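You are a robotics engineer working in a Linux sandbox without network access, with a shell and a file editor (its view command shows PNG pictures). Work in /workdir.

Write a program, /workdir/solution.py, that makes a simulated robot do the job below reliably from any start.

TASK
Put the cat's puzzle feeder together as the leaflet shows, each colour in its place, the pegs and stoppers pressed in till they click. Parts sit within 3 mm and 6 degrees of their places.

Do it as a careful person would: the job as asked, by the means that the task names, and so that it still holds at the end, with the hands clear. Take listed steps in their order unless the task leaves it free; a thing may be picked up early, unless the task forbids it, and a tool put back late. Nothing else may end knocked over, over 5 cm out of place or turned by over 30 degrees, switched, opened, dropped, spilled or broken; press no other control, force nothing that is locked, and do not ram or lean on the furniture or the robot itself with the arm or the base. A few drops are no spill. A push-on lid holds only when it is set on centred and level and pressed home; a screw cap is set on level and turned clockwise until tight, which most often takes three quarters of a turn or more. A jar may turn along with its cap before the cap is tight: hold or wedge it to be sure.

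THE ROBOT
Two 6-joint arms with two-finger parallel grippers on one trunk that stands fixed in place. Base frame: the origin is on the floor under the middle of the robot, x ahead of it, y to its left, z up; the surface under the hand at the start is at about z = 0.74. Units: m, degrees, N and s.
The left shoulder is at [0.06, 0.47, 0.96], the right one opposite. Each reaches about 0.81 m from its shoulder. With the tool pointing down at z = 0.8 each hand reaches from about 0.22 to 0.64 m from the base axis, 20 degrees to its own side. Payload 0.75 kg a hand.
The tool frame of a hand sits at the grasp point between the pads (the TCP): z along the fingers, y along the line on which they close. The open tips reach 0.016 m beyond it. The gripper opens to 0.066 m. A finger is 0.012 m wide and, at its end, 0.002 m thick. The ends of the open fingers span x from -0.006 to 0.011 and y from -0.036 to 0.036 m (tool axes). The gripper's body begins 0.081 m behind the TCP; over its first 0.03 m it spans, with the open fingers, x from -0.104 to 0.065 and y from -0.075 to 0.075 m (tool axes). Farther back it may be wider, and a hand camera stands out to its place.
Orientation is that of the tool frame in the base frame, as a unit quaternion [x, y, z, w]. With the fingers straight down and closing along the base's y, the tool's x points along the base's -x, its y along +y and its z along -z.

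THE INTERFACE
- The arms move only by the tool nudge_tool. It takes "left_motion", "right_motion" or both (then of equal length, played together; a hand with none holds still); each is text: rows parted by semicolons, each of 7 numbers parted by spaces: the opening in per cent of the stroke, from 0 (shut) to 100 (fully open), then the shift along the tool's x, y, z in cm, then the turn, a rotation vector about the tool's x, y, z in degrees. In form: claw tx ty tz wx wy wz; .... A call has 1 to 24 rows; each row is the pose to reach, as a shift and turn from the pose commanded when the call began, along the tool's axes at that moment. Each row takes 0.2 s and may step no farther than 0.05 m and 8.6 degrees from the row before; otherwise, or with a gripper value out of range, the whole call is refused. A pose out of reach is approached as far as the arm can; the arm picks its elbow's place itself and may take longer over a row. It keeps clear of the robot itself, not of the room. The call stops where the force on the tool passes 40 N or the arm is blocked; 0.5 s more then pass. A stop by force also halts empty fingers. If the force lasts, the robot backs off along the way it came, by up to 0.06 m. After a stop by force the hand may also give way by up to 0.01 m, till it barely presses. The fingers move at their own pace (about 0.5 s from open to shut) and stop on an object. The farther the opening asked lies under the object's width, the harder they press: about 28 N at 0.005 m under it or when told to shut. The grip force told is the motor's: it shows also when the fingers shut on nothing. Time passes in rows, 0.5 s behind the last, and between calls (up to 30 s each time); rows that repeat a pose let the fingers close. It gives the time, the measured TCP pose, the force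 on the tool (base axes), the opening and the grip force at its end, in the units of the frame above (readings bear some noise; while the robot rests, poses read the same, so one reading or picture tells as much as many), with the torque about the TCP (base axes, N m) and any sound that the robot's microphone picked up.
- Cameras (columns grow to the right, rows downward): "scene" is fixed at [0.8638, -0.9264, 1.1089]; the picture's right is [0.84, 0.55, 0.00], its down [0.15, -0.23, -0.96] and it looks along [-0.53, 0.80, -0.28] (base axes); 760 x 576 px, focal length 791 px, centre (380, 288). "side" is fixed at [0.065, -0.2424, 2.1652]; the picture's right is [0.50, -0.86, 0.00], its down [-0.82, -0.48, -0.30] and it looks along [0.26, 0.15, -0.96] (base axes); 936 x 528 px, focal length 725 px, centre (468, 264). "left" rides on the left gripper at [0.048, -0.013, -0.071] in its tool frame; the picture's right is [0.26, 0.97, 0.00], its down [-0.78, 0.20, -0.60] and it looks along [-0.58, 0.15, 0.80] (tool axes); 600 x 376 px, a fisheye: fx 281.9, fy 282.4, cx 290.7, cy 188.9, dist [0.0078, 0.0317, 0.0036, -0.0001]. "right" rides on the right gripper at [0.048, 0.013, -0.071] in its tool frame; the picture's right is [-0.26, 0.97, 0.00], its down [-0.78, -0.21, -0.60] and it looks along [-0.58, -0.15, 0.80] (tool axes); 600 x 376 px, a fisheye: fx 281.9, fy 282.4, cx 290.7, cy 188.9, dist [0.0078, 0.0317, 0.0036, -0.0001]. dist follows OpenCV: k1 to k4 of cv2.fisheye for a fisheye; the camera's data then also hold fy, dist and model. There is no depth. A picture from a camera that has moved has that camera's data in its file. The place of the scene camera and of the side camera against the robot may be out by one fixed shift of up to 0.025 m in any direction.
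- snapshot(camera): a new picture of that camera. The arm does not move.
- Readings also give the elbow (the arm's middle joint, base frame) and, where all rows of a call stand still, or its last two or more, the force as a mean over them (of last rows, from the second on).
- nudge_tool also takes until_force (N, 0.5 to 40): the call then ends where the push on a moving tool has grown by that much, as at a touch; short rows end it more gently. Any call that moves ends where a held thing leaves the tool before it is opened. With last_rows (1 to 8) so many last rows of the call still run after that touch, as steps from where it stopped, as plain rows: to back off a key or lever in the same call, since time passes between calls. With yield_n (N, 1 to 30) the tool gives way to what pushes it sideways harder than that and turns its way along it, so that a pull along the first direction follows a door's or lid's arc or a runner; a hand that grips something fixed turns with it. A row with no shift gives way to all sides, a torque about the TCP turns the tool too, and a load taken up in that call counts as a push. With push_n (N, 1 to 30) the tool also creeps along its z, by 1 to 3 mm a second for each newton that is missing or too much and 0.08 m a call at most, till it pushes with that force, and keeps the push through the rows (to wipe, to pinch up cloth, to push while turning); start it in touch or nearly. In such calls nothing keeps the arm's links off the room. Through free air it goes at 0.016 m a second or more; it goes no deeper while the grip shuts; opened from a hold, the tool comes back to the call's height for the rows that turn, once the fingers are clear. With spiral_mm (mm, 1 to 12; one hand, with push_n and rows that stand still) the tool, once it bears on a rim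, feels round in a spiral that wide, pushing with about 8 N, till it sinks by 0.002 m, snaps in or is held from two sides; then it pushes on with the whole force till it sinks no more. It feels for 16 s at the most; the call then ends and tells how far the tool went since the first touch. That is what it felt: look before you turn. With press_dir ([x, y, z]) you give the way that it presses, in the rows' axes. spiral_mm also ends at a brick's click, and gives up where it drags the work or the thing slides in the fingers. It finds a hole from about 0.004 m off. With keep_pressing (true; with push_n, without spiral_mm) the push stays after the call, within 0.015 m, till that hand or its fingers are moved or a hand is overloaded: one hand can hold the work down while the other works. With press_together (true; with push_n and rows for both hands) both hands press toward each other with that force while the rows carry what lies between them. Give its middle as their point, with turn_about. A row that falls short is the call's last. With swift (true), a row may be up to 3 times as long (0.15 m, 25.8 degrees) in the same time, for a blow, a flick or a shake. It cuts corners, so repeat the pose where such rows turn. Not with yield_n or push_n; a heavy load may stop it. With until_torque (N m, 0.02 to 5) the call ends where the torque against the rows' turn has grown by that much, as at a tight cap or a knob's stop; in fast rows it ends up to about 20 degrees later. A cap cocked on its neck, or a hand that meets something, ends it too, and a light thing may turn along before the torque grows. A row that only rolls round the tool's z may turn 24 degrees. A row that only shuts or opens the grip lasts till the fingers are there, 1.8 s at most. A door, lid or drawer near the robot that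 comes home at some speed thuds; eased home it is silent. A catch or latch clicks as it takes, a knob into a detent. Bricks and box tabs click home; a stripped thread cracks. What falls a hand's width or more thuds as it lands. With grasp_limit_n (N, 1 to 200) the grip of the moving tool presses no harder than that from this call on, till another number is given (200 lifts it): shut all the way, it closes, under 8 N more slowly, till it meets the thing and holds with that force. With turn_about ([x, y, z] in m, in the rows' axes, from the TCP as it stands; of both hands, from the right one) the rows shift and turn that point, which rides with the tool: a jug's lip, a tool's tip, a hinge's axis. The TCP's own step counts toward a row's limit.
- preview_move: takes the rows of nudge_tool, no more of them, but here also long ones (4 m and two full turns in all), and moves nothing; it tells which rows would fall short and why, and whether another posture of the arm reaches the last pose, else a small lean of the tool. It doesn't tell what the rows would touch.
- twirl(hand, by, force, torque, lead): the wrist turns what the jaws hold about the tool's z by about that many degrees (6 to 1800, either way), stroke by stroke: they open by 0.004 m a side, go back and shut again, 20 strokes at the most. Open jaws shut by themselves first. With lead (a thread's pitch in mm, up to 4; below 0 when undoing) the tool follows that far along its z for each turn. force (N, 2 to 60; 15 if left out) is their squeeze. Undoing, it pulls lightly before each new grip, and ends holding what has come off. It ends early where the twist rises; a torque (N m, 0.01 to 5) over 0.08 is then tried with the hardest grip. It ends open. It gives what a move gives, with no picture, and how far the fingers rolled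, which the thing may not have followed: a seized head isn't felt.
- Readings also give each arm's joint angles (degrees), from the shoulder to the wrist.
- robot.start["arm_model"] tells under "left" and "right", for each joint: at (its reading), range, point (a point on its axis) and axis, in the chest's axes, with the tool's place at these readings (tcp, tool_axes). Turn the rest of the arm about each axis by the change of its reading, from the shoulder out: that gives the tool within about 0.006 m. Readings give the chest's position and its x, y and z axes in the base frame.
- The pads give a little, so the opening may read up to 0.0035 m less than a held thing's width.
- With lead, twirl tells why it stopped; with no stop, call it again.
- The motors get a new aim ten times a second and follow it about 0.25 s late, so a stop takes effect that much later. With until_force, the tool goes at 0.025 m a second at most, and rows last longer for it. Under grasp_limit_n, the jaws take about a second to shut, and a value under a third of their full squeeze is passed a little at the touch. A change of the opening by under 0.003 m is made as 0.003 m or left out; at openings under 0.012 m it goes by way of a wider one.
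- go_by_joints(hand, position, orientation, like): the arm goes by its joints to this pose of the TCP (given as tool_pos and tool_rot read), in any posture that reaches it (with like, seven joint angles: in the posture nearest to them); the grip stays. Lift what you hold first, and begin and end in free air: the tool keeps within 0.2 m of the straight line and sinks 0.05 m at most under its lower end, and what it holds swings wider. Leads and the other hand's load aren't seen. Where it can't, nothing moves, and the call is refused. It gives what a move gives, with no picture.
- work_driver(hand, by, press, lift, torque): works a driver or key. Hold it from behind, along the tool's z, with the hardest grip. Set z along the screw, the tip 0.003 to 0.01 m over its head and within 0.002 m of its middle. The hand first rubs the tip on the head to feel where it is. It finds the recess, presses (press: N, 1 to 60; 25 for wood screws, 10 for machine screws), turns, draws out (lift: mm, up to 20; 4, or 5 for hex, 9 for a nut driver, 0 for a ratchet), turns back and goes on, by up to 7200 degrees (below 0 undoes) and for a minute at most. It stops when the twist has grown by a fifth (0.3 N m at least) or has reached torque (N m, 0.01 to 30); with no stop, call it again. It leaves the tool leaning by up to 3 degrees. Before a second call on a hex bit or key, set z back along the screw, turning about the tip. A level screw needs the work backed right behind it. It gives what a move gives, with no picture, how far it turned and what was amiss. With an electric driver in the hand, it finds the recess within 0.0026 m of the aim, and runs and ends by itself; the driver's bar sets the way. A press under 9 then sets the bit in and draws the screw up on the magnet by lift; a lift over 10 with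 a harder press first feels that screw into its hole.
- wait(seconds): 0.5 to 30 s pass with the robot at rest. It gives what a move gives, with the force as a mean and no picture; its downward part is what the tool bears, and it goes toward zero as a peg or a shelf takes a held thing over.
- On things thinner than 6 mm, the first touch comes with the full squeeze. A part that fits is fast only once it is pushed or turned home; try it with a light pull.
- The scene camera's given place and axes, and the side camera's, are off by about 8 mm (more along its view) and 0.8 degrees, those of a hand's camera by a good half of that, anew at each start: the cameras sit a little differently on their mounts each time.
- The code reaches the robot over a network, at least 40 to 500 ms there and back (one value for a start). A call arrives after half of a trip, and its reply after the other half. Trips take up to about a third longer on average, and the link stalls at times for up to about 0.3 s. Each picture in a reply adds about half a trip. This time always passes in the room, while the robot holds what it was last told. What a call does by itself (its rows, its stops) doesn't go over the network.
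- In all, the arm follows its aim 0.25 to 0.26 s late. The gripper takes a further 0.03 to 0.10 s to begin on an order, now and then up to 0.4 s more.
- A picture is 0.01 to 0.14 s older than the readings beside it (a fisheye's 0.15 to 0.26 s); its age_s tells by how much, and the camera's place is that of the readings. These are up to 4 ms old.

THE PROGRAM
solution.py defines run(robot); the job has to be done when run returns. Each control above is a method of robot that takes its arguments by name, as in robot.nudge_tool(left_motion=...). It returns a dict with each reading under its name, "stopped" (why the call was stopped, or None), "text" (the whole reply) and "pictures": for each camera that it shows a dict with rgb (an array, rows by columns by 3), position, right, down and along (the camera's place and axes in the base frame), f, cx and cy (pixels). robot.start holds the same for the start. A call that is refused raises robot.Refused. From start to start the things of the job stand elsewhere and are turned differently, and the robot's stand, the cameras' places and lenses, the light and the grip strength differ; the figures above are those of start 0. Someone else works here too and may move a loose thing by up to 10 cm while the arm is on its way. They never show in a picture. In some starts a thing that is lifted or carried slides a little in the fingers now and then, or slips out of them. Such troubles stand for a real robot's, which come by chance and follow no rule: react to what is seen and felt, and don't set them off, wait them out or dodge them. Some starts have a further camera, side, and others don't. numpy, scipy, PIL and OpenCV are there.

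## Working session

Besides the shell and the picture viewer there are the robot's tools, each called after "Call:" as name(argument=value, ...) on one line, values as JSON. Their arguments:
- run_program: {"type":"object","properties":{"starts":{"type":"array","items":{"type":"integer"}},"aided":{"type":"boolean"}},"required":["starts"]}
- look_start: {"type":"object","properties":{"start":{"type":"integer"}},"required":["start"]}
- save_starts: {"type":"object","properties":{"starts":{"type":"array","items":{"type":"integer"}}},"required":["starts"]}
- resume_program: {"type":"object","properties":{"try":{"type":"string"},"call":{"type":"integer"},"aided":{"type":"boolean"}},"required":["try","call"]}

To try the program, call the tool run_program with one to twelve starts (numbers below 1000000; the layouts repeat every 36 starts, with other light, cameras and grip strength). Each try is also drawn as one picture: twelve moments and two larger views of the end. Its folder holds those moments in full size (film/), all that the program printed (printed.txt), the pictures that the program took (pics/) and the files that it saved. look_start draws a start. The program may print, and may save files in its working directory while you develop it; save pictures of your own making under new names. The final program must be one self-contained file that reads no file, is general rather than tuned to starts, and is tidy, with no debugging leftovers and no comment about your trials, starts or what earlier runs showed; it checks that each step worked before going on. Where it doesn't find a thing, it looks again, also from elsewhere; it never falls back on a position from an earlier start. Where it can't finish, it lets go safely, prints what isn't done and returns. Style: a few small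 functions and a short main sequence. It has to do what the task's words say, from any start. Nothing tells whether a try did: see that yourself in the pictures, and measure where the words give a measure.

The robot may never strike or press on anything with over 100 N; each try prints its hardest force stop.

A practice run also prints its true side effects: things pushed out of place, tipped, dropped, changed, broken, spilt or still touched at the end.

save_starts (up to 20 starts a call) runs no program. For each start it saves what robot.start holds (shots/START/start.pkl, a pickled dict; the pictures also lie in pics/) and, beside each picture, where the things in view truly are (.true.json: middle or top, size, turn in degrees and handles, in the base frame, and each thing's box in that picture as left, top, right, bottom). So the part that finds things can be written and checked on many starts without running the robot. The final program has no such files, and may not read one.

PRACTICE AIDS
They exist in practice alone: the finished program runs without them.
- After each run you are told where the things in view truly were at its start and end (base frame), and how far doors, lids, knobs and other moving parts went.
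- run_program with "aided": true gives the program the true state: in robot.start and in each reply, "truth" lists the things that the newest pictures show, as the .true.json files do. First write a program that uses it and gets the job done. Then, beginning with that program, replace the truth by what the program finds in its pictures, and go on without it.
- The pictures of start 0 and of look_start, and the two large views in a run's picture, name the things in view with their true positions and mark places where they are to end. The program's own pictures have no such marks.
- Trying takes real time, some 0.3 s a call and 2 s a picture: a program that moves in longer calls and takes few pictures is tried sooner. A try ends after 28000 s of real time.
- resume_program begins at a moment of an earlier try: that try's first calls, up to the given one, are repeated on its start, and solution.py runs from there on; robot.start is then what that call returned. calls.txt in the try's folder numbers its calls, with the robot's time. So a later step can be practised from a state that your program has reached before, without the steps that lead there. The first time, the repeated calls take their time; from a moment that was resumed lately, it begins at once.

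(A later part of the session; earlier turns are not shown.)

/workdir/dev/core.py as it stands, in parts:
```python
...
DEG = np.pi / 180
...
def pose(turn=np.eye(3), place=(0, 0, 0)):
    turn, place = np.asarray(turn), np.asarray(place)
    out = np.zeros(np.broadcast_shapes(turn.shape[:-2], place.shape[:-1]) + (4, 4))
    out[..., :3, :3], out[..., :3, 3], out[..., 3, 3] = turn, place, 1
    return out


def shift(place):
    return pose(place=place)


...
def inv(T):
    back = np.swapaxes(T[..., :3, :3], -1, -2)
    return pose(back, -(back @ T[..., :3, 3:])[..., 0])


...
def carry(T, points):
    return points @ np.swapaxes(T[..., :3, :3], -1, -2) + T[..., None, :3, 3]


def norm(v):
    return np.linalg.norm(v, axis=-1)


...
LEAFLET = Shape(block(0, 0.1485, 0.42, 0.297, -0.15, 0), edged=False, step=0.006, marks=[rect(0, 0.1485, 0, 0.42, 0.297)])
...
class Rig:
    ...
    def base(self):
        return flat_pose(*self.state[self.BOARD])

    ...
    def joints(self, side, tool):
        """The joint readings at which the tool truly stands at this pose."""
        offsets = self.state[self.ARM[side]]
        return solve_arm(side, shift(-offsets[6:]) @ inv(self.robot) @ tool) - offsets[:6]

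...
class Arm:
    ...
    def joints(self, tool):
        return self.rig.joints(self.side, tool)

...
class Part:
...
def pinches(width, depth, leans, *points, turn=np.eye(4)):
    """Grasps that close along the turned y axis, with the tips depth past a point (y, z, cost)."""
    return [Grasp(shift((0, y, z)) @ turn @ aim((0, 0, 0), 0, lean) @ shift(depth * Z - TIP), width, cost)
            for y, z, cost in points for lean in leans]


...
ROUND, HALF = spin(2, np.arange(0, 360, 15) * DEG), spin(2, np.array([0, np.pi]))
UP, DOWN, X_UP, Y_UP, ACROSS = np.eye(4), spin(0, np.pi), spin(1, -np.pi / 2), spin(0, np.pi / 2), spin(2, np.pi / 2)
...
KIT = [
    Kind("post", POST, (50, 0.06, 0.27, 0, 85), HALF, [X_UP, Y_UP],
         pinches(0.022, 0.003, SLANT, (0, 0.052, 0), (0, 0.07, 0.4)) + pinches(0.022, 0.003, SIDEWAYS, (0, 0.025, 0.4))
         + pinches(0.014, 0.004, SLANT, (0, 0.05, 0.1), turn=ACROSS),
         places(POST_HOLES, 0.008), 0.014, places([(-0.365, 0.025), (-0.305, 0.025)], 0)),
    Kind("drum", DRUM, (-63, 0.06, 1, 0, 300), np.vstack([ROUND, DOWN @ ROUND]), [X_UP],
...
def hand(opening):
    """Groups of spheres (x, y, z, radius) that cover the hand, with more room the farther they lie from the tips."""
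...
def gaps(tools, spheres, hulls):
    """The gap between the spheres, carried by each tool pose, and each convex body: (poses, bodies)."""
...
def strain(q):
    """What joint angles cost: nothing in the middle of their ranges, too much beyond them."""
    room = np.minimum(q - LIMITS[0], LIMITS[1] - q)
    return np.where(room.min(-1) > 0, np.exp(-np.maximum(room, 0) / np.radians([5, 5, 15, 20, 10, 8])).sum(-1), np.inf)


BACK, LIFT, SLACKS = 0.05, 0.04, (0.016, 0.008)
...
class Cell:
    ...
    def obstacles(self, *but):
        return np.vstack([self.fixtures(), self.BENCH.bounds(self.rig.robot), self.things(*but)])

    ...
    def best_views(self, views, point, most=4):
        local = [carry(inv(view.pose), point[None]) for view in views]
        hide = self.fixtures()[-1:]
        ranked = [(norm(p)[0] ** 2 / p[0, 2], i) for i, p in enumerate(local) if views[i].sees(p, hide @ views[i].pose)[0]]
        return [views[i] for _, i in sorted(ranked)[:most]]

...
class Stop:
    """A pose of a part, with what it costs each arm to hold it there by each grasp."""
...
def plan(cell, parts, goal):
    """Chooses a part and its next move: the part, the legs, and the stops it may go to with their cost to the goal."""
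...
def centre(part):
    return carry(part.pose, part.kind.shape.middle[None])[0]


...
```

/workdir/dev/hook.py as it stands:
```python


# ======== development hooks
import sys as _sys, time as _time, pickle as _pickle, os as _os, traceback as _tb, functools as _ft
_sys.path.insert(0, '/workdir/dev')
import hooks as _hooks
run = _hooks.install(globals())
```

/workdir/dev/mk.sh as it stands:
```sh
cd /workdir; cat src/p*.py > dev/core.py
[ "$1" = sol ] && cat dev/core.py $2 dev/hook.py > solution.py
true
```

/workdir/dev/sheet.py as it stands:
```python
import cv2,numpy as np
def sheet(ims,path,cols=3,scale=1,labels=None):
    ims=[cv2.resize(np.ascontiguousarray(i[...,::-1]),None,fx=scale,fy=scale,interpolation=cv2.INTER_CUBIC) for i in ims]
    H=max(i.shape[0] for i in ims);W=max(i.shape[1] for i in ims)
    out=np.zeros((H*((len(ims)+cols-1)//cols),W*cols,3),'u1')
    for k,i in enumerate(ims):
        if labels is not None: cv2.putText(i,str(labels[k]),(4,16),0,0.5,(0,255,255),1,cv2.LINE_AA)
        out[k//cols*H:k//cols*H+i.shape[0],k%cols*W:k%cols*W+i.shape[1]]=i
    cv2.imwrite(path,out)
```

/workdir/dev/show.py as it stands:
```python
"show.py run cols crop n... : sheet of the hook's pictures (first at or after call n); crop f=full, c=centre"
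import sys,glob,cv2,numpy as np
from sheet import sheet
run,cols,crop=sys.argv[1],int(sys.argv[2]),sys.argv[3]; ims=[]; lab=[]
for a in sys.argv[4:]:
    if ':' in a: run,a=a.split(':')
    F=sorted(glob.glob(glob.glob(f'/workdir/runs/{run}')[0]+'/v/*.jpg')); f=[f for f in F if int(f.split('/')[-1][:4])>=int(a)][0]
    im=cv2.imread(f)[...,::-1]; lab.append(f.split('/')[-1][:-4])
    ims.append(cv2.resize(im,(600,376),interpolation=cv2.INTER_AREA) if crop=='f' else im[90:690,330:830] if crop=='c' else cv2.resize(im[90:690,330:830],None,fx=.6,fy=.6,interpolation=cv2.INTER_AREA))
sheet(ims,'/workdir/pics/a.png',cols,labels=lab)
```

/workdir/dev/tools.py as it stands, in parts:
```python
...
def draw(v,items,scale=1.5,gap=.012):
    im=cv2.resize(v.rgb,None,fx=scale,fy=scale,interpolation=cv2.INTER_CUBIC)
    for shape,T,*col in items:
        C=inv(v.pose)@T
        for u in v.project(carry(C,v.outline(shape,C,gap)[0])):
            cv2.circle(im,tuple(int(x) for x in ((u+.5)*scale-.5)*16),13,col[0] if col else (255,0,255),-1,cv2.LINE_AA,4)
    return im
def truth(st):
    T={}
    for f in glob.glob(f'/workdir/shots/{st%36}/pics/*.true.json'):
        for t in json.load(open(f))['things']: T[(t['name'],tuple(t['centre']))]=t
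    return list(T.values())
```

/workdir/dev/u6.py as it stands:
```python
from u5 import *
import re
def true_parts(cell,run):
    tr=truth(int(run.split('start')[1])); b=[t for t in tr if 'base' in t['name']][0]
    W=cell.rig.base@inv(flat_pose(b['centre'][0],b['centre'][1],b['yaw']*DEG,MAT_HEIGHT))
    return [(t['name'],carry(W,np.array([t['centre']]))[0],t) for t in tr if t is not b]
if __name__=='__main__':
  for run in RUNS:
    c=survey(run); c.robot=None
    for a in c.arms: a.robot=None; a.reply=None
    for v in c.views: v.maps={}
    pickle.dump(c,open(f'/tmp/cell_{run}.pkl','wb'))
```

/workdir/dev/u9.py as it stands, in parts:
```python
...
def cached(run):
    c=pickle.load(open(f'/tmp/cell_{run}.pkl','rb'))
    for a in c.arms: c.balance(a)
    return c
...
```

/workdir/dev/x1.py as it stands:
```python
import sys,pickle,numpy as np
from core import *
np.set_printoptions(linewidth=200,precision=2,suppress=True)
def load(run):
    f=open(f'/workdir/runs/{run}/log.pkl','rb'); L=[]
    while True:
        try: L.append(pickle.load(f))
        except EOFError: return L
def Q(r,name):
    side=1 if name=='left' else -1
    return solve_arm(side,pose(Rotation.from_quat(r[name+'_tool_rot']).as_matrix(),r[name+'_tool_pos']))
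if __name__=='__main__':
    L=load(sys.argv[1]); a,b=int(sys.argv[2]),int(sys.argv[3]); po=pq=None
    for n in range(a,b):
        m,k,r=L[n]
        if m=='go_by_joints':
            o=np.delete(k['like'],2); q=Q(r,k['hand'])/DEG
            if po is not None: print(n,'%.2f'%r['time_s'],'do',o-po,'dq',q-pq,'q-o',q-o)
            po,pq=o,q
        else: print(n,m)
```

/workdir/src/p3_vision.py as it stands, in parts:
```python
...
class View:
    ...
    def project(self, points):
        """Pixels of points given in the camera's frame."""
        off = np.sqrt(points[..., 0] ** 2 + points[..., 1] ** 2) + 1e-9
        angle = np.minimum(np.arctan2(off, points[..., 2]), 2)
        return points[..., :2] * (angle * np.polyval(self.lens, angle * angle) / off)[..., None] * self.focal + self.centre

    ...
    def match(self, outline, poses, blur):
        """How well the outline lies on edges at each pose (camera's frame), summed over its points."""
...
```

```bash
cd /workdir/dev; export OMP_NUM_THREADS=1; python - <<'E'
from x1 import *
for r in (108,111,144,147,72,75):
    L=load(f'013_start{r}'); t=0; out=[]
    for n,(m,k,x) in enumerate(L):
        if 'spiral_mm' in k: out.append('%d: %.1fs'%(n,x['time_s']-t))
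        t=x.get('time_s',t)
    print(r,out)
E
sed -n '1,60p' ../runs/013_start111/trace.txt | cut -c1-120;  grep -A60 "spiral" ../runs/013_start111/trace.txt | cut -c1-120 | head -44
```

```text
108 ['209: 13.8s', '219: 18.5s', '227: 7.7s', '236: 16.9s']
111 ['201: 18.4s', '211: 17.4s', '219: 3.1s', '229: 18.4s']
144 ['198: 19.2s', '208: 9.8s', '218: 8.8s', '227: 17.9s']
147 ['197: 15.0s', '207: 10.3s', '217: 17.7s', '225: 3.8s']
72 ['194: 9.1s', '203: 3.9s', '213: 18.1s', '222: 9.8s']
75 ['193: 8.4s', '202: 12.0s', '212: 17.7s', '221: 17.9s']
  33 survey 14 po80 po71 fe83 fe79 fe78 dr75 re75 ye69 bl82 ta94 ta85 ta74 sh80 sh78 sh76 we82 we76 we74 st71 st62 missi
  33 plan [-304.3   24.7   42.9] up [-0. -0.  1.] left w22 o38 lean -10 [0.1 0.  0.1 0.1]
  36   recheck 0.70 [85.2 45.5 84.1] [1.  0.9]
  40   closed w20.7 miss [ 0.4 -1.   1.7  0.3  0.2 -0.2]
  42   grip 143/149 w20.7 [-0.8 -0.  -0.5 -0.5  0.1 -0.2] slid 0.00 reg 132/150
  45   grip 135/151 w20.7 [-0.   0.   0.   0.1 -0.1  0.1] slid 0.00 reg 297/309
  45   insert entry 14 lean -10 q [ 32.  38.  71.   8.  62. 117.]
  45 -- straight (0, 0)
  46      at [-0.2 -0.3  7.3] [ 0.1  0.4 -0.1] F [ 1. -2.  3.]
  47   grip 117/158 w20.7 [ 0.5 -0.1  0.4  0.7  1.5  0. ] slid -0.03 reg 290/306
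  48      at [-0.6 -0.6  3.6] [-0.1 -0.1 -0. ] F [-12.   8.   1.]
  49      at [-0.2 -1.   2.2] [-0.1 -0.  -0.1] F [-11.   6.   1.]
  50      at [0.9 0.9 1.4] [-0.1 -0.  -0.1] F [-12.   8.  -0.]
  51      at [-0.3  1.2  0.7] [ 0.1  0.4 -0.2] F [13. -7. -2.]
  52      at [ 0.8  0.8 -1.1] [ 0.4 -0.1  0.1] F [ 7. -5.  9.]
  53      at [ 1.   0.8 -1. ] [ 0.4 -0.3  0.1] F [-2. -0. 10.]
  53    -> False
  55   grip 138/149 w20.7 [-0.5  0.1 -0.4 -0.5 -2.3 -0.1] slid -0.01 reg 281/291
  55 -- straight (0.8, 0)
  56      at [ 0.2 -0.   7.4] [0.  0.2 0. ] F [13. -9. -2.]
  57   grip 117/157 w20.7 [ 0.6 -0.1  0.4  0.5  1.7  0.1] slid 0.01 reg 293/307
  58      at [ 0.2 -0.3  5.2] [-0.   0.2 -0.2] F [-12.   8.   0.]
  59      at [ 1.4 -0.7  2.2] [-0.1 -0.1  0.3] F [-0.  0.  3.]
  60      at [0.5 0.1 1.4] [ 0.1 -0.  -0. ] F [-13.   7.   1.]
  61      at [ 0.8  2.2 -1.4] [ 0.5 -0.   0.1] F [ 7. -3.  8.]
  62      at [ 1.   2.2 -1.5] [ 0.5 -0.   0.1] F [ 0.  1. 10.]
  62    -> False
  64   grip 131/148 w20.7 [-0.7  0.1 -0.5 -0.5 -1.9 -0.1] slid 0.16 reg 283/290
  64 -- straight (-0.8, 0)
  65      at [-1.4  0.5  8.1] [0.1 0.2 0.1] F [14. -9. -3.]
  66   grip 131/146 w20.7 [ 0.   0.  -0.1 -0.1 -0.  -0.1] slid -0.01 reg 296/308
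  67      at [-1.5 -0.2  5.2] [0.2 0.  0. ] F [ 2. -3.  4.]
  68      at [-1.5 -1.2  1.1] [-0.2  0.1 -0. ] F [-11.   5.   2.]
  69      at [-0.6  1.1  2.2] [0. 0. 0.] F [-13.   7.   0.]
  70      at [0.7 1.  1.5] [ 0.2 -0.1  0. ] F [14. -8. -4.]
  71      at [ 1.   0.2 -1.5] [ 0.2 -0.3  0. ] F [ 0. -2.  6.]
  72      at [ 1.3  0.3 -5.8] [ 0.2 -0.3 -0.2] F [ 3. -4.  5.]
  72    -> True
  74   grip 132/146 w20.7 [ 0.  0. -0.  0. -0. -0.] slid -0.01 reg 300/311
  74 -- straight (0, 0.8)
  75      at [-1.   0.7  8.1] [-0.  -0.   0.3] F [-10.   8.   1.]
  76   grip 132/148 w20.7 [ 0.  -0.1  0.   0.2  0.  -0. ] slid 0.00 reg 298/306
  77      at [-0.9  1.   3.8] [0.1 0.2 0.1] F [-12.   7.   2.]
  78      at [0.4 1.6 2.4] [0.1 0.  0.2] F [-11.   6.   0.]
  79      at [-0.2  0.6  0.4] [ 0.1  0.  -0. ] F [ 4. -1.  3.]
  80      at [ 0.6  1.  -3.1] [ 0.1 -0.2 -0. ] F [ 1. -1.  3.]
  81      at [  0.6   1.  -12.6] [ 0.1 -0.2  0. ] F [ 2. -2.  4.]
  81    -> True
  83   grip 136/152 w20.7 [-0.   0.   0.  -0.   0.   0.1] slid 0.02 reg 294/301
  83 -- straight (0, -0.8)
  84      at [-0.4 -0.1  8.5] [0.1 0.  0. ] F [2. 0. 2.]
  85   grip 132/149 w20.7 [-0.   0.  -0.  -0.1 -0.  -0.1] slid 0.01 reg 304/311
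  86      at [-0.5 -1.1  5.4] [-0.   0.1  0.1] F [1. 0. 4.]
  87      at [ 0.2 -1.   3.5] [ 0.   0.1 -0.1] F [ 2. -0.  3.]
  88      at [ 1.  -0.6 -0.3] [-0.  -0.2 -0.1] F [ 5. -3.  9.]
  89      at [ 1.5 -0.  -0.5] [ 0.2 -0.4 -0.1] F [ 1. -1. 11.]
  89    -> False
  91   grip 135/151 w20.7 [ 0.3 -0.1  0.4  0.3  0.5 -0. ] slid -0.10 reg 286/290
  91 -- straight (1.6, 0)
  92      at [2.1 0.  7.7] [0.  0.  0.1] F [-11.   8.   0.]
 194 -- spiral (1.6, 0)
 195      at [ 1.3  1.4 10. ] [ 0.4  0.1 -0. ] F [-9.  3.  2.]
 196   grip 71/84 w20.7 [-0.1  0.  -0.  -0.  -0.2 -0. ] slid 0.00 reg 291/292
 197      at [0.7 0.6 3.9] [0.2 0.1 0.2] F [ 2. -1.  4.]
 198      at [ 1.2 -0.3  2.3] [-0.3  0.1 -0.1] F [-12.   6.   1.]
 199      at [2.2 0.2 2.6] [-0.  -0.  -0.2] F [14. -6. -3.]
 200      at [ 1.7 -0.2  2. ] [ 0.2 -0.  -0.2] F [13. -7. -4.]
 201    TEXT the left tool went since the first touch: [-0.0011, 0.0012, -0.0007]
 202      at [ 3.9  6.4 -0.1] [ 2.7 -1.9  1.6] F [-0.  1. -1.]
 202    -> False
 204   grip 75/84 w20.7 [-0.2  0.  -0.2  0.1  0.6  0.2] slid -0.00 reg 292/292
 204 -- spiral (-1.6, 0)
 205      at [-2.1 -0.3  7.7] [-0.1  0.   0. ] F [-11.   6.   1.]
 206   grip 70/83 w20.7 [0. 0. 0. 0. 0. 0.] slid -0.02 reg 292/293
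 207      at [-2.   0.3  5.5] [ 0.3 -0.  -0. ] F [ 1. -0.  3.]
 208      at [-1.4 -0.7  2.1] [-0.2  0.1 -0.1] F [-11.   5.   1.]
 209      at [-1.3  0.4  3.5] [ 0.   0.  -0.1] F [11. -6. -4.]
 210      at [-2.   0.4  1.1] [ 0.  -0.1  0.2] F [ 3. -2.  3.]
 211    TEXT the left tool went since the first touch: [-0.0005, -0.002, -0.0011]
 212      at [ 0.5  0.9 -0.4] [ 0.9 -1.   0.9] F [-4.  1. -2.]
 212    -> False
 214   grip 67/86 w20.7 [ 0.3 -0.  -0.6 -0.2 -3.  -0.1] slid 0.13 reg 289/292
 214 -- spiral (0, 1.6)
 215      at [-1.6  1.5  6.4] [-0.2  0.3 -0. ] F [-11.   4.   2.]
 216   grip 74/87 w20.7 [-0.   0.  -0.2 -0.1 -0.1  0. ] slid -0.00 reg 295/296
 217      at [0.3 2.3 6.5] [ 0.1 -0.  -0.1] F [ 1. -0.  3.]
 218      at [0.2 1.3 3.4] [ 0.   0.  -0.2] F [ 2. -1.  3.]
 219    TEXT the left tool went since the first touch: [0.0003, -0.0003, -0.0128] | stopped in row 2 (left hand): it san
 220      at [  1.5   0.9 -14.2] [-0.2 -0.3 -0.4] F [-1.  0. -2.]
 220    -> True
 222   grip 73/85 w20.7 [ 0.1 -0.  -0.  -0.  -0.2 -0.1] slid 0.02 reg 289/290
 222 -- spiral (0, -1.6)
 223      at [-0.7 -1.2  8.2] [-0.   0.3  0.1] F [13. -4. -5.]
 224   grip 71/85 w20.7 [-0. -0. -0.  0. -0.  0.] slid 0.05 reg 294/296
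 225      at [ 0.  -1.4  5.6] [0.2 0.2 0.1] F [ 2. -0.  5.]
 226      at [-1.2 -4.5 -0.2] [-0.7  0.1 -0.1] F [-6.  2.  3.]
 227      at [-0.9 -1.9  0.6] [-0.   0.1 -0.2] F [ 0.  1. -6.]
 228      at [ 1.  -0.7  3. ] [ 0.4  0.  -0.3] F [ 3. -2. -4.]
 229    TEXT the left tool went since the first touch: [0.0005, -0.0009, -0.0007]
 230      at [ 6.4  7.  -0.6] [ 3.1 -1.8  1.4] F [-2.  2.  1.]
 230    -> False
 232   grip 68/86 w20.7 [-0.1 -0.  -0.2  0.   0.3  0. ] slid 0.08 reg 290/292
```

```bash
cd /workdir/dev; export OMP_NUM_THREADS=1; ls ../runs/013_start111/v | head -20 | tr '\n' ' '; python show.py 013_start111 3 c 48 196 206 013_start108:35 52 204
```

```text
0033_plan.pkl 0036_check.jpg 0042_grip.jpg 0045_grip.jpg 0047_grip.jpg 0055_grip.jpg 0057_grip.jpg 0064_grip.jpg 0066_grip.jpg 0074_grip.jpg 0076_grip.jpg 0083_grip.jpg 0085_grip.jpg 0091_grip.jpg 0093_grip.jpg 0099_grip.jpg 0101_grip.jpg 0109_grip.jpg 0111_grip.jpg 0119_grip.jpg 
```

View /workdir/pics/a.png

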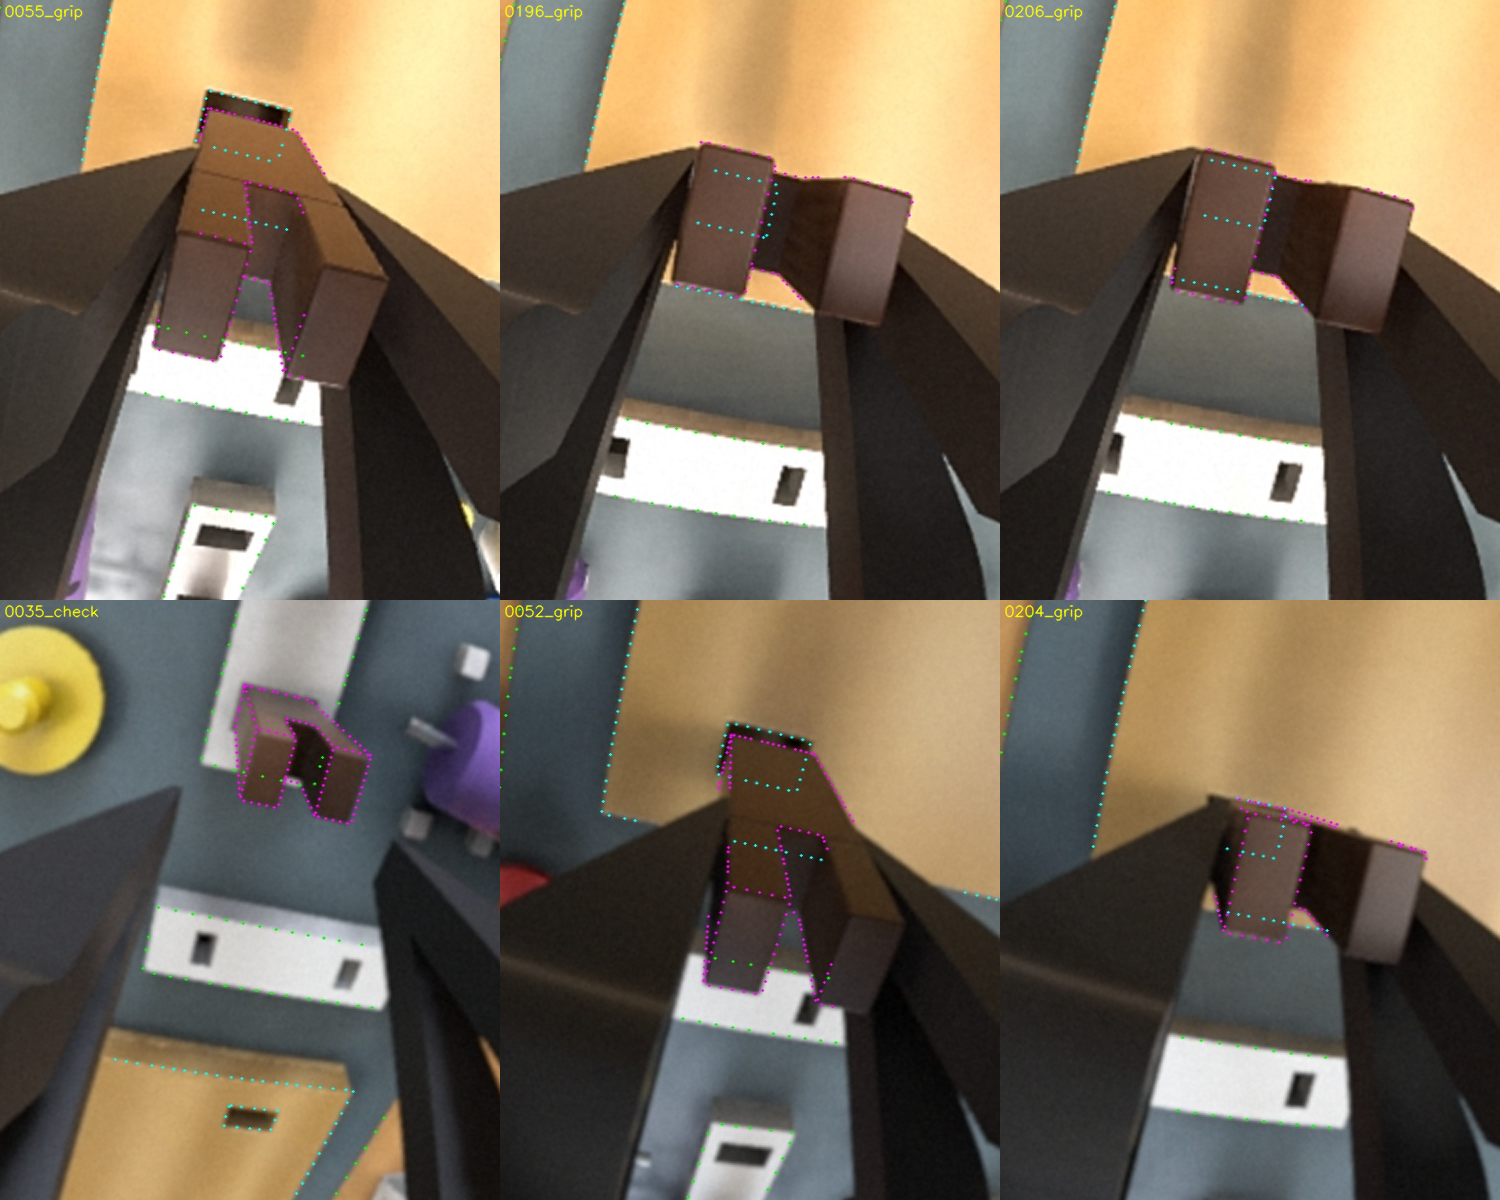

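```bash
cd /workdir/dev; cat u9.py tools.py det.sh; ls /tmp/*.pkl | tr '\n' ' '
```

```text
from u6 import *
def cached(run):
    c=pickle.load(open(f'/tmp/cell_{run}.pkl','rb'))
    for a in c.arms: c.balance(a)
    return c
def crops(c,parts,n=2,R=36):
    out=[]
    for p in parts:
        m=carry(p.pose,p.kind.shape.middle[None])[0]
        for v in (c.best_views(c.views,m)*2)[:n]:
            q=carry(inv(v.pose),m[None]); u=v.project(q)[0]; r=max(p.kind.shape.radius*1.35/norm(q[0])*282,14); s=150/(2*r)
            im=cv2.warpAffine(v.rgb,np.array([[s,0,75-s*u[0]],[0,s,75-s*u[1]]]),(150,150),flags=cv2.INTER_CUBIC)
            C=inv(v.pose)@p.pose
            for w in v.project(carry(C,v.outline(p.kind.shape,C,.006)[0])): cv2.circle(im,tuple(int(x) for x in ((w-u)*s+75)*16),10,(255,0,255),-1,cv2.LINE_AA,4)
            cv2.putText(im,'%s %.2f'%(p.kind.name[:5],p.score)+(' e%.2f f%.2f'%p.info[:2] if hasattr(p,'info') else ''),(2,12),0,.36,(255,255,0),1); out.append(im)
    return out
MISS=[]; LOW=.5
if __name__=='__main__':
  for run in (sys.argv[1:] or RUNS):
    c=cached(run); t=time.time(); tr=true_parts(c,run); line=''
    for kind in [KIT[i] for i in (0,5,1,7,8,9,3,4,6,2)]:
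        c.search(kind,c.views); P=[p for p in c.parts if p.kind is kind]
        line+=' %s'%kind.name[:2]+','.join('%d'%(100*p.score) for p in P)+'?'*(len(kind.goals)-len(P))+''.join('(%d)'%(100*p.score) for p in c.found[len(P):len(P)+1])
        for im in crops(c,c.found[len(P):len(kind.goals)]+[p for p in P if p.score<LOW]): cv2.putText(im,run[9:],(2,145),0,.4,(255,255,0),1); MISS.append(im)
    err=[min([norm(carry(p.pose,p.kind.shape.middle[None])[0]-m) for p in c.parts if p.kind.name.split()[-1] in n]+[1]) for n,m,_ in tr]
    print(run[4:],'%.0fs'%(time.time()-t),line,'err %.0f'%(1e3*max(err)),flush=True)
    for v in c.views: v.maps={}
    c.found=None; pickle.dump([(KIT.index(p.kind),p.pose,p.score) for p in c.parts],open(f'/tmp/parts_{run}.pkl','wb'))
  pickle.dump(MISS,open('/tmp/miss_%s.pkl'%sys.argv[1],'wb'))
from core import *
from spy import load
from sheet import sheet
import time, json, glob, sys
np.set_printoptions(linewidth=200,precision=2,suppress=True)
def draw(v,items,scale=1.5,gap=.012):
    im=cv2.resize(v.rgb,None,fx=scale,fy=scale,interpolation=cv2.INTER_CUBIC)
    for shape,T,*col in items:
        C=inv(v.pose)@T
        for u in v.project(carry(C,v.outline(shape,C,gap)[0])):
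            cv2.circle(im,tuple(int(x) for x in ((u+.5)*scale-.5)*16),13,col[0] if col else (255,0,255),-1,cv2.LINE_AA,4)
    return im
def truth(st):
    T={}
    for f in glob.glob(f'/workdir/shots/{st%36}/pics/*.true.json'):
        for t in json.load(open(f))['things']: T[(t['name'],tuple(t['centre']))]=t
    return list(T.values())
cd /workdir; sh dev/mk.sh; cd dev; export OMP_NUM_THREADS=1 OPENBLAS_NUM_THREADS=1; rm -f /tmp/miss_*; R=$(ls ../runs | grep -E '00[67]_'); python u9.py $(echo "$R" | head -9) > /tmp/o1 & python u9.py $(echo "$R" | tail -9) > /tmp/o2; wait; [ "$1" = q ] || cat /tmp/o1 /tmp/o2; cat /tmp/o1 /tmp/o2 | grep -o '?' | wc -l
python -c "
from tools import *
import pickle
sheet(sum([pickle.load(open(f,'rb')) for f in sorted(glob.glob('/tmp/miss_*'))],[]),'../pics/a.png',12)"
/tmp/A.pkl /tmp/cell_006_start36.pkl /tmp/cell_006_start37.pkl /tmp/cell_006_start39.pkl /tmp/cell_006_start41.pkl /tmp/cell_006_start51.pkl /tmp/cell_006_start52.pkl /tmp/cell_006_start56.pkl /tmp/cell_006_start58.pkl /tmp/cell_006_start60.pkl /tmp/cell_006_start64.pkl /tmp/cell_006_start66.pkl /tmp/cell_006_start71.pkl /tmp/cell_007_start100.pkl /tmp/cell_007_start72.pkl /tmp/cell_007_start73.pkl /tmp/cell_007_start75.pkl /tmp/cell_007_start80.pkl /tmp/cell_007_start96.pkl /tmp/miss_006_start36.pkl /tmp/miss_006_start64.pkl /tmp/parts_006_start36.pkl /tmp/parts_006_start37.pkl /tmp/parts_006_start39.pkl /tmp/parts_006_start41.pkl /tmp/parts_006_start51.pkl /tmp/parts_006_start52.pkl /tmp/parts_006_start56.pkl /tmp/parts_006_start58.pkl /tmp/parts_006_start60.pkl /tmp/parts_006_start64.pkl /tmp/parts_006_start66.pkl /tmp/parts_006_start71.pkl /tmp/parts_007_start100.pkl /tmp/parts_007_start72.pkl /tmp/parts_007_start73.pkl /tmp/parts_007_start75.pkl /tmp/parts_007_start80.pkl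 /tmp/parts_007_start96.pkl 
```

```bash
cd /workdir/dev; cat > v3.py <<'E'
"Plans whole jobs offline on detected parts."
from u9 import *
import core
def lean(T): return np.degrees(np.arccos(-T[2,2]))*(1 if T[2,0]<0 else -1)
def job(run,stop_at=None):
    c=cached(run); c.parts=[Part(KIT[i],T,score=s) for i,T,s in pickle.load(open(f'/tmp/parts_{run}.pkl','rb'))]; t=time.time(); line=run[9:]
    sh=carry(c.rig.robot,np.array([[.06,.47,.96],[.06,-.47,.96]]))
    for kind in KIT:
        line+=' |'+kind.name[:2]
        for g in sorted(kind.goals,key=lambda g:-norm(sh-(c.rig.base@g)[:3,3]).min()):
            goal=c.rig.base@g; line+=' '
            for hop in range(4):
                P=[p for p in c.parts if p.kind is kind and p.goal is None]
                if not P: line+='none'; break
                try: part,legs,stops=plan(c,P,goal)
                except Trouble as e:
                    part=P[0]; hulls=c.obstacles(part); h,e=Stop(c.arms,kind,part.pose,hulls),Stop(c.arms,kind,goal,hulls)
                    line+='FAIL(%d,%d,%s up%s)'%(np.isfinite(h.cost).sum(),np.isfinite(e.cost).sum(),(centre(part)*1e3).astype(int),part.pose[2,:3].round(1)); part.pose=goal; part.goal=g; break
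                l=legs[-1]; i,k=c.arms.index(l.arm),kind.grasps.index(l.grasp); best=int(np.argmin([s.cost[i,k]+s.rest for s in stops])); T=stops[best].pose
                line+='>'.join(l.arm.name[0].upper() for l in legs)+('%.0f'%c.note[0] if hop==0 else '')+('' if best==0 else 'r' if any(T is r for r in kind.racks) else 'd'); part.pose=T
                if best==0: part.goal=g; break
    print(line,'%.0fs'%(time.time()-t),flush=True)
if __name__=='__main__':
    for run in (sys.argv[1:] or RUNS): job(run)
E
cat > pl.sh <<'E'
cd /workdir; sh dev/mk.sh; cd dev; export OMP_NUM_THREADS=1 OPENBLAS_NUM_THREADS=1; R=$(ls ../runs | grep -E '00[67]_'); python v3.py $(echo "$R" | head -9) > /tmp/o1 & python v3.py $(echo "$R" | tail -9) > /tmp/o2; wait; cat /tmp/o1 /tmp/o2
E
time sh pl.sh
```

```text
36 |po L0 L2 |dr L1 |st none none |ta R4 R5dR R8dR |sh R2 R2 R7dR |fe R0 R1 R1 |we L1 L0 L1 |re L0 |ye L0 |bl L1 6s
37 |po L0 L2 |dr L2 |st L3 FAIL(0,43,[-73 165   0] up[-0.1  1.  -0. ]) |ta R6dR R5dR R5 |sh R4 R>L5 R4 |fe R>L12 R>L8 R>L10 |we L2 L4 L>R10 |re L3 |ye L2 |bl L1 8s
39 |po L0 L0 |dr L0 |st L>R6 FAIL(0,38,[-119  155   -1] up[ 0.1  1.  -0. ]) |ta R5 R5dR FAIL(0,29,[203  59   9] up[1. 0. 0.]) |sh R3 R6dR R6dR |fe R1 R1 R1 |we L1 L1 L1 |re L0 |ye L0 |bl L0 7s
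41 |po L1 L>R6 |dr L3 |st L6dL FAIL(0,29,[-190   67    7] up[1.  0.1 0. ]) |ta R4 R5 R8 |sh R3 R7 R>L12 |fe R1 R1 R2 |we R2 L>R10 L>R10 |re L>R8 |ye R2 |bl L1 9s
51 |po L1 L6dR |dr L1 |st L6dL FAIL(0,44,[-264  160   -1] up[0.1 1.  0. ]) |ta R5 R4 R8dR |sh R>L7 R>L8 R>L9 |fe FAIL(47,0,[243 -85  20] up[-0.  0.  1.]) R>L13 R>L11 |we L4dR L4dR L>R6 |re L3dR |ye L3dR |bl L3dR 11s
52 |po L1 L0 |dr L1 |st R2 FAIL(0,37,[-150  147    1] up[-0.   1.  -0.3]) |ta R3 R5dR R5dR |sh R2 R3 R12dR |fe R0 R1 R1 |we L1 L0 L1 |re L0 |ye L0 |bl L0 6s
56 |po L1 L>R6 |dr L>R7 |st L>R9 L8dR |ta R3 R7dR R>L7 |sh R3 R6 R>L6 |fe R1 R1 R1 |we R1 R2 L4dR |re R2 |ye R1 |bl L1 10s
58 |po L1 L6dR |dr L1 |st L6dL none |ta R3 L5dL R8 |sh R6dR R8 none |fe R>L11 R2 R>L10 |we R2 L3dR L3dR |re L3dR |ye R2 |bl L4 8s
60 |po L1 L0 |dr L8 |st R6dR FAIL(0,38,[-103  127    7] up[ 0.9  0.3 -0. ]) |ta R5dR R6 R7rR |sh R2 R2 R2 |fe R1 R1 R1 |we L1 L1 L0 |re L0 |ye L0 |bl L0 7s
64 |po L>R8dR L>R8dR |dr R3 |st L6dR L7dR |ta R3 R4 R5dR |sh R6dR R7dR R8 |fe R1 R1 R1 |we L3 L>R5 none |re L2 |ye L1 |bl L1 9s
66 |po L2 L1 |dr L6 |st L3 L3 |ta R2 R4 R5dR |sh R6dR R>L6 R4 |fe R1 R1 R1 |we L1 L1 L0 |re L0 |ye L0 |bl L0 6s
71 |po L3 L0 |dr L1 |st L5 L5 |ta R2 R5dR R7dR |sh R2 R5 FAIL(0,33,[320 120   8] up[ 1. -0.  0.]) |fe R>L7 R>L7 R>L8 |we L1 L1 L1 |re L1 |ye L0 |bl L0 6s
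100 |po L>R8dR L>R6 |dr R2 |st R5dR L7dR |ta R4 R5dR R5 |sh R6dR R6dR R8 |fe R1 R1 R1 |we L3 L2 L1 |re L2 |ye L1 |bl L1 9s
72 |po L0 L2 |dr L2 |st L2 L4 |ta R4 R5dR R8dR |sh R2 R2 R7dR |fe R0 R1 R1 |we L0 L0 L1 |re L0 |ye L0 |bl L1 7s
73 |po L0 L2 |dr L1 |st L3 none |ta R6 R5dR R9 |sh R4 R>L7 none |fe R>L11 R>L11 R>L9 |we L2 L>R9 L>R10 |re L>R11 |ye L2 |bl L1 8s
75 |po L0 L0 |dr L0 |st L5dL FAIL(0,38,[-119  156   -1] up[0. 1. 0.]) |ta R5dR R5 R18dR |sh R3 R6dR R6dR |fe R1 R1 R1 |we L1 L1 L1 |re L0 |ye L0 |bl L0 7s
80 |po L2 L0 |dr L1 |st L4 L6dL |ta R3 R3 R8 |sh R6dR R>L7 R7dR |fe R1 R1 R1 |we L1 L>R6 L>R7 |re L0 |ye L0 |bl L0 8s
96 |po L1 L0 |dr FAIL(0,64,[-397  278    7] up[ 1.  -0.1 -0. ]) |st R6dR FAIL(0,38,[-103  127    6] up[ 1. -0.  0.]) |ta R5dR R5 R7rR |sh R2 R3 R5dR |fe R1 R1 R1 |we L1 L1 L0 |re L0 |ye L0 |bl L0 7s
real	1m13.040s
user	2m19.879s
sys	0m0.975s
```

```bash
cd /workdir/dev; export OMP_NUM_THREADS=1; cat > x2.py <<'E'
from u9 import *
ims=[]
for run,at in (('006_start37',(-73,165,0)),('006_start39',(-119,155,0)),('006_start39',(203,59,9)),('006_start41',(-190,67,7)),('006_start51',(-264,160,0)),('006_start52',(-150,147,0)),('006_start60',(-103,127,7)),('006_start71',(320,120,8)),('007_start96',(-397,278,7))):
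    c=cached(run); m=np.array(at)*1e-3; parts=pickle.load(open(f'/tmp/parts_{run}.pkl','rb'))
    v=c.best_views(c.views,m)[0]; im=draw(v,[(KIT[i].shape,T) for i,T,s in parts]+[(LEAFLET,c.leaflet,(255,0,0))],2)
    u=v.project(carry(inv(v.pose),m[None]))[0]*2
    ims.append(cv2.warpAffine(im,np.array([[1,0,250-u[0]],[0,1,170-u[1]]]),(500,340)))
    print(run,'leaflet',c.leaflet[:3,3]*1e3,np.degrees(np.arctan2(c.leaflet[1,0],c.leaflet[0,0])).round(),'base',c.rig.state[18:]*[1e3,1e3,57.3],'robot',c.rig.robot[:3,3]*1e3)
sheet(ims,'../pics/a.png',3)
E
python x2.py
```

```text
006_start37 leaflet [ 28.85 218.42  -7.52] -1.0 base [  6.25 -24.16 170.92] robot [ -12.35 -456.88 -752.  ]
006_start39 leaflet [  8.34 212.14  -6.1 ] 2.0 base [ 0.19 -0.78  0.03] robot [   7.99 -449.19 -752.  ]
006_start39 leaflet [  8.34 212.14  -6.1 ] 2.0 base [ 0.19 -0.78  0.03] robot [   7.99 -449.19 -752.  ]
006_start41 leaflet [-50.67 203.36  -7.66] 2.0 base [  26.15   -8.11 -154.41] robot [ -60.23 -467.44 -752.  ]
006_start51 leaflet [  4.37 214.6   -7.  ] -9.0 base [ 24.11   1.51 163.05] robot [  -4.74 -504.05 -752.  ]
006_start52 leaflet [-25.99 205.83  -7.87] -4.0 base [-0.01 -0.21  0.02] robot [ -90.57 -452.45 -752.  ]
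006_start60 leaflet [ 24.85 215.09  -8.35] -8.0 base [ 0.15 -0.25 -0.  ] robot [ -82.44 -450.23 -752.  ]
006_start71 leaflet [-86.63 204.96  -7.3 ] -6.0 base [-76.94  -0.5  -90.88] robot [  28.01 -494.55 -752.  ]
007_start96 leaflet [ 24.64 214.4   -7.74] -8.0 base [ 0.05 -0.35  0.01] robot [ -85.59 -451.63 -752.  ]
```

View /workdir/pics/a.png

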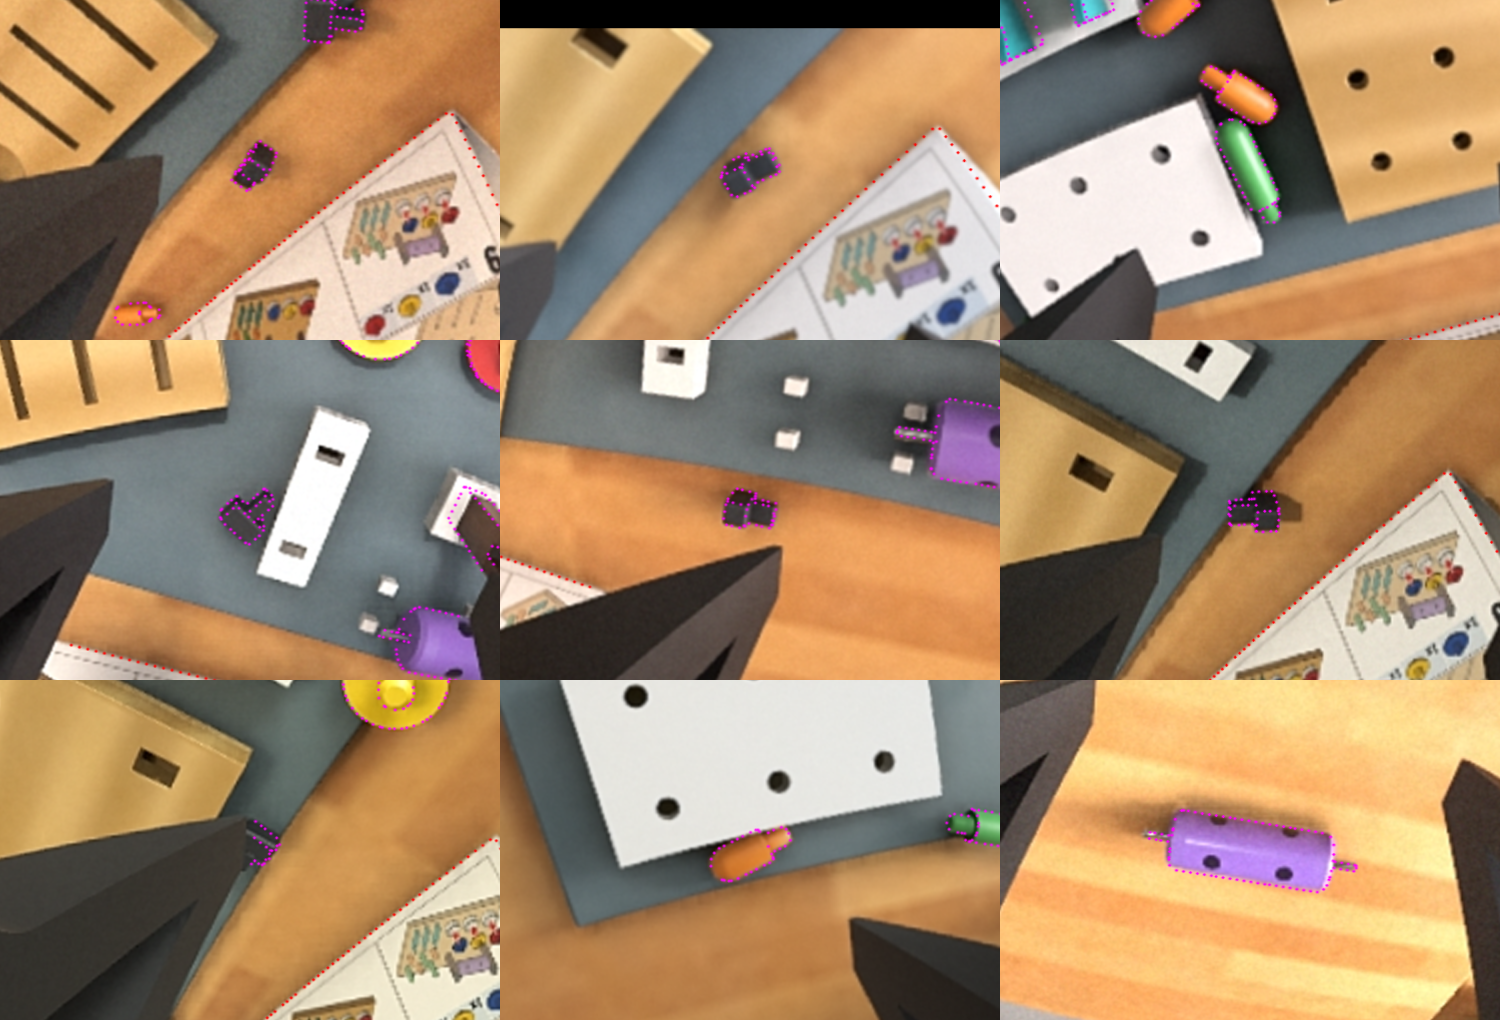

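```bash
cd /workdir/dev; export OMP_NUM_THREADS=1; cat > x3.py <<'E'
from u9 import *
from v3 import lean
for st in (24,):
    for t in truth(st):
        if 'drum' in t['name']: print(st,t['centre'])
for run in ('006_start60','007_start96'):
    c=cached(run); parts=pickle.load(open(f'/tmp/parts_{run}.pkl','rb'))
    print(run,[carry(inv(c.rig.robot),T[None,:3,3]).round(3) for i,T,s in parts if i==1])
run='006_start51'; c=cached(run); c.parts=[]
for kind in KIT[:5]:
    for g in kind.goals: c.parts.append(Part(kind,c.rig.base@g,g))
kind=KIT[5]; hulls=c.obstacles(); names=['ground']+['mat']*9+['base','leaf','bench']+sum([[p.kind.name]*len(p.kind.shape.hulls) for p in c.parts],[])
for g in kind.goals:
    print('goal',(c.rig.base@g)[:3,3]*1e3)
    for arm in c.arms:
        for y in (-.025,0,.025):
          out=[]
          for l in range(-70,71,5):
            for turn in HALF:
                tool=c.rig.base@g@turn@pinches(.006,.004,[l],(y,.025,0),turn=ACROSS)[0].pose
                q=arm.joints(np.array([tool,tool@shift(-BACK*Z),shift(LIFT*Z)@tool])); s=strain(q)
                if np.isfinite(s[0]):
                    G=gaps(tool[None],np.vstack(hand(.014)),hulls)[0]; out.append((G.min(),'%d:%.0f%s s%s'%(l,G.min()*1e3,names[G.argmin()][:4],s.round(1))))
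          if out: print(arm.name,y,[o[1] for o in sorted(out)[::-1][:4]])
E
python x3.py; grep -h "treat drum" -o ../runs/007_start96/*.txt | head -1
```

```text
24 [0.735, 0.337, 0.759]
006_start60 [array([[0.7 , 0.37, 0.76]])]
007_start96 [array([[0.7 , 0.37, 0.76]])]
goal [-14.28  67.59   8.  ]
left -0.025 ['25:-1tall s[1.3 0.3 1. ]', '30:-5tall s[0.5 0.1 0.4]', '35:-11tall s[0.3 0.1 0.2]', '40:-19tall s[0.3 0.1 0.2]']
left 0 ['40:-6tall s[0.6 0.2 0.3]', '35:-7tall s[1.  0.2 0.6]', '-35:-12tall s[0.8 0.2 0.5]', '45:-16tall s[0.5 0.2 0.3]']
left 0.025 ['-25:-3tall s[0.9 0.3 0.7]', '-30:-7tall s[0.4 0.2 0.3]', '-35:-12stop s[0.3 0.1 0.2]', '45:-12tall s[1.2 0.2 0.7]']
goal [-50.63  78.68   8.  ]
left -0.025 ['20:3tall s[1.  0.3 0.8]', '25:-1tall s[0.4 0.1 0.3]', '30:-4tall s[0.2 0.1 0.2]', '45:-6tall s[0.3 0.3 0.2]']
left 0 ['-25:-0tall s[1.3 0.4 1. ]', '-30:-0tall s[0.6 0.2 0.4]', '-35:-3tall s[0.4 0.2 0.3]', '30:-3tall s[0.7 0.2 0.5]']
left 0.025 ['-20:1tall s[0.8 0.3 0.6]', '-45:-2tall s[0.3 0.3 0.2]', '-25:-3tall s[0.4 0.2 0.3]', '-40:-3tall s[0.3 0.2 0.2]']
goal [-86.97  89.76   8.  ]
left -0.025 ['15:5tall s[1.  0.3 0.9]', '20:3tall s[0.4 0.1 0.3]', '25:-1tall s[0.2 0.1 0.1]', '30:-5tall s[0.2 0.1 0.1]']
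left 0 ['-20:6base s[1.5 0.6 1.2]', '25:4tall s[0.6 0.2 0.4]', '35:1tall s[0.3 0.1 0.2]', '-25:-0tall s[0.6 0.3 0.5]']
left 0.025 ['-15:4tall s[0.9 0.5 0.8]', '30:2tall s[1.2 0.2 0.8]', '-20:1tall s[0.5 0.3 0.4]', '35:-1tall s[0.5 0.2 0.3]']
```

```bash
cd /workdir/dev; export OMP_NUM_THREADS=1; cat > x4.py <<'E'
from x1 import *
import re
for st in (108,111,144,147,72,75):
    run=f'013_start{st}'; L=load(run); z={}
    for l in open(f'../runs/{run}/trace.txt'):
        m=re.match(r' *(\d+) +at \[([^]]*)\]',l)
        if m: z[int(m[1])]=float(m[2].split()[2])
    R=[]; pq=None
    for n,(m,k,r) in enumerate(L):
        if m=='go_by_joints':
            o=np.delete(k['like'],2); q=Q(r,k['hand'])/DEG
            if pq is not None and z.get(n,0)>1.8: R.append((n,q-o,q-pq))
            pq=q
        elif m=='nudge_tool': pq=Q(r,'left' if 'left_motion' in k else 'right')/DEG
    N=np.array([r[0] for r in R]); E=np.array([r[1] for r in R]); D=np.array([r[2] for r in R]); out=''
    for j in range(6):
        for s in (1,-1):
            ok=D[:,j]*s>0.08
            if ok.sum()>7:
                e=E[:,j]-E[ok,j].mean(); i=np.flatnonzero(ok[1:]&ok[:-1]&(np.diff(N)<3))
                out+=' j%d%s %.2f~%.2f(r%.1f)'%(j,'+-'[s<0],E[ok,j].mean(),e[ok].std(),(e[i]*e[i+1]).mean()/e[ok].var() if len(i)>4 else np.nan)
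    print(st,len(R),out)
E
python x4.py
```

```text
108 69  j0+ -0.32~0.05(rnan) j0- 0.36~0.07(rnan) j1+ 0.51~0.13(r-0.1) j1- 2.19~0.56(r-0.0) j2+ 0.06~0.29(r-0.5) j2- 0.96~0.48(rnan) j3+ -0.26~0.21(r0.2) j3- 0.07~0.18(rnan) j4+ -0.10~0.31(rnan) j4- 0.18~0.27(r-0.3) j5+ -0.19~0.28(r-0.4) j5- 0.29~0.19(r0.2)
111 67  j0+ -0.26~0.05(rnan) j0- 0.30~0.05(rnan) j1+ 0.53~0.10(r0.1) j1- 2.08~0.06(rnan) j2+ 0.18~0.27(r0.5) j2- 0.92~0.31(r0.1) j3+ -0.29~0.20(r0.4) j3- 0.02~0.15(rnan) j4+ -0.04~0.21(rnan) j4- 0.03~0.18(r0.2) j5+ -0.32~0.21(rnan) j5- 0.39~0.19(r0.3)
144 72  j0+ -0.22~0.07(rnan) j0- 0.28~0.08(rnan) j1+ 0.47~0.25(r0.1) j1- 1.80~0.07(rnan) j2+ 0.03~0.13(r-0.2) j2- 0.71~0.35(rnan) j3+ -0.11~0.16(r0.0) j3- -0.04~0.10(rnan) j4- 0.13~0.18(r0.4) j5+ -0.14~0.26(r0.0) j5- 0.25~0.19(r-0.5)
147 69  j0+ -0.29~0.06(r-0.0) j0- 0.23~0.08(rnan) j1+ 0.48~0.14(r-0.0) j1- 2.07~0.11(rnan) j2+ 0.13~0.19(r0.1) j2- 0.83~0.31(r-0.1) j3+ -0.16~0.22(r0.3) j3- 0.08~0.13(r-0.7) j4+ 0.06~0.32(rnan) j4- 0.07~0.19(r0.1) j5+ -0.07~0.29(rnan) j5- 0.25~0.19(r-0.4)
72 66  j0+ -0.33~0.09(rnan) j0- 0.31~0.05(rnan) j1+ 0.51~0.12(r0.2) j2+ 0.10~0.24(r-0.1) j2- 0.95~0.29(r-0.8) j3+ 0.03~0.17(r0.2) j3- 0.24~0.19(r0.6) j4+ -0.08~0.28(rnan) j4- 0.10~0.22(r0.4) j5+ -0.33~0.19(r0.0) j5- 0.20~0.27(rnan)
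75 61  j0+ -0.29~0.07(rnan) j0- 0.27~0.06(rnan) j1+ 0.52~0.14(r0.2) j2+ 0.09~0.16(r0.6) j2- 0.92~0.41(r0.1) j3+ 0.00~0.10(rnan) j3- 0.05~0.10(rnan) j4+ -0.22~0.31(r-0.0) j4- 0.01~0.17(r0.5) j5+ -0.24~0.13(rnan) j5- 0.30~0.13(rnan)
```

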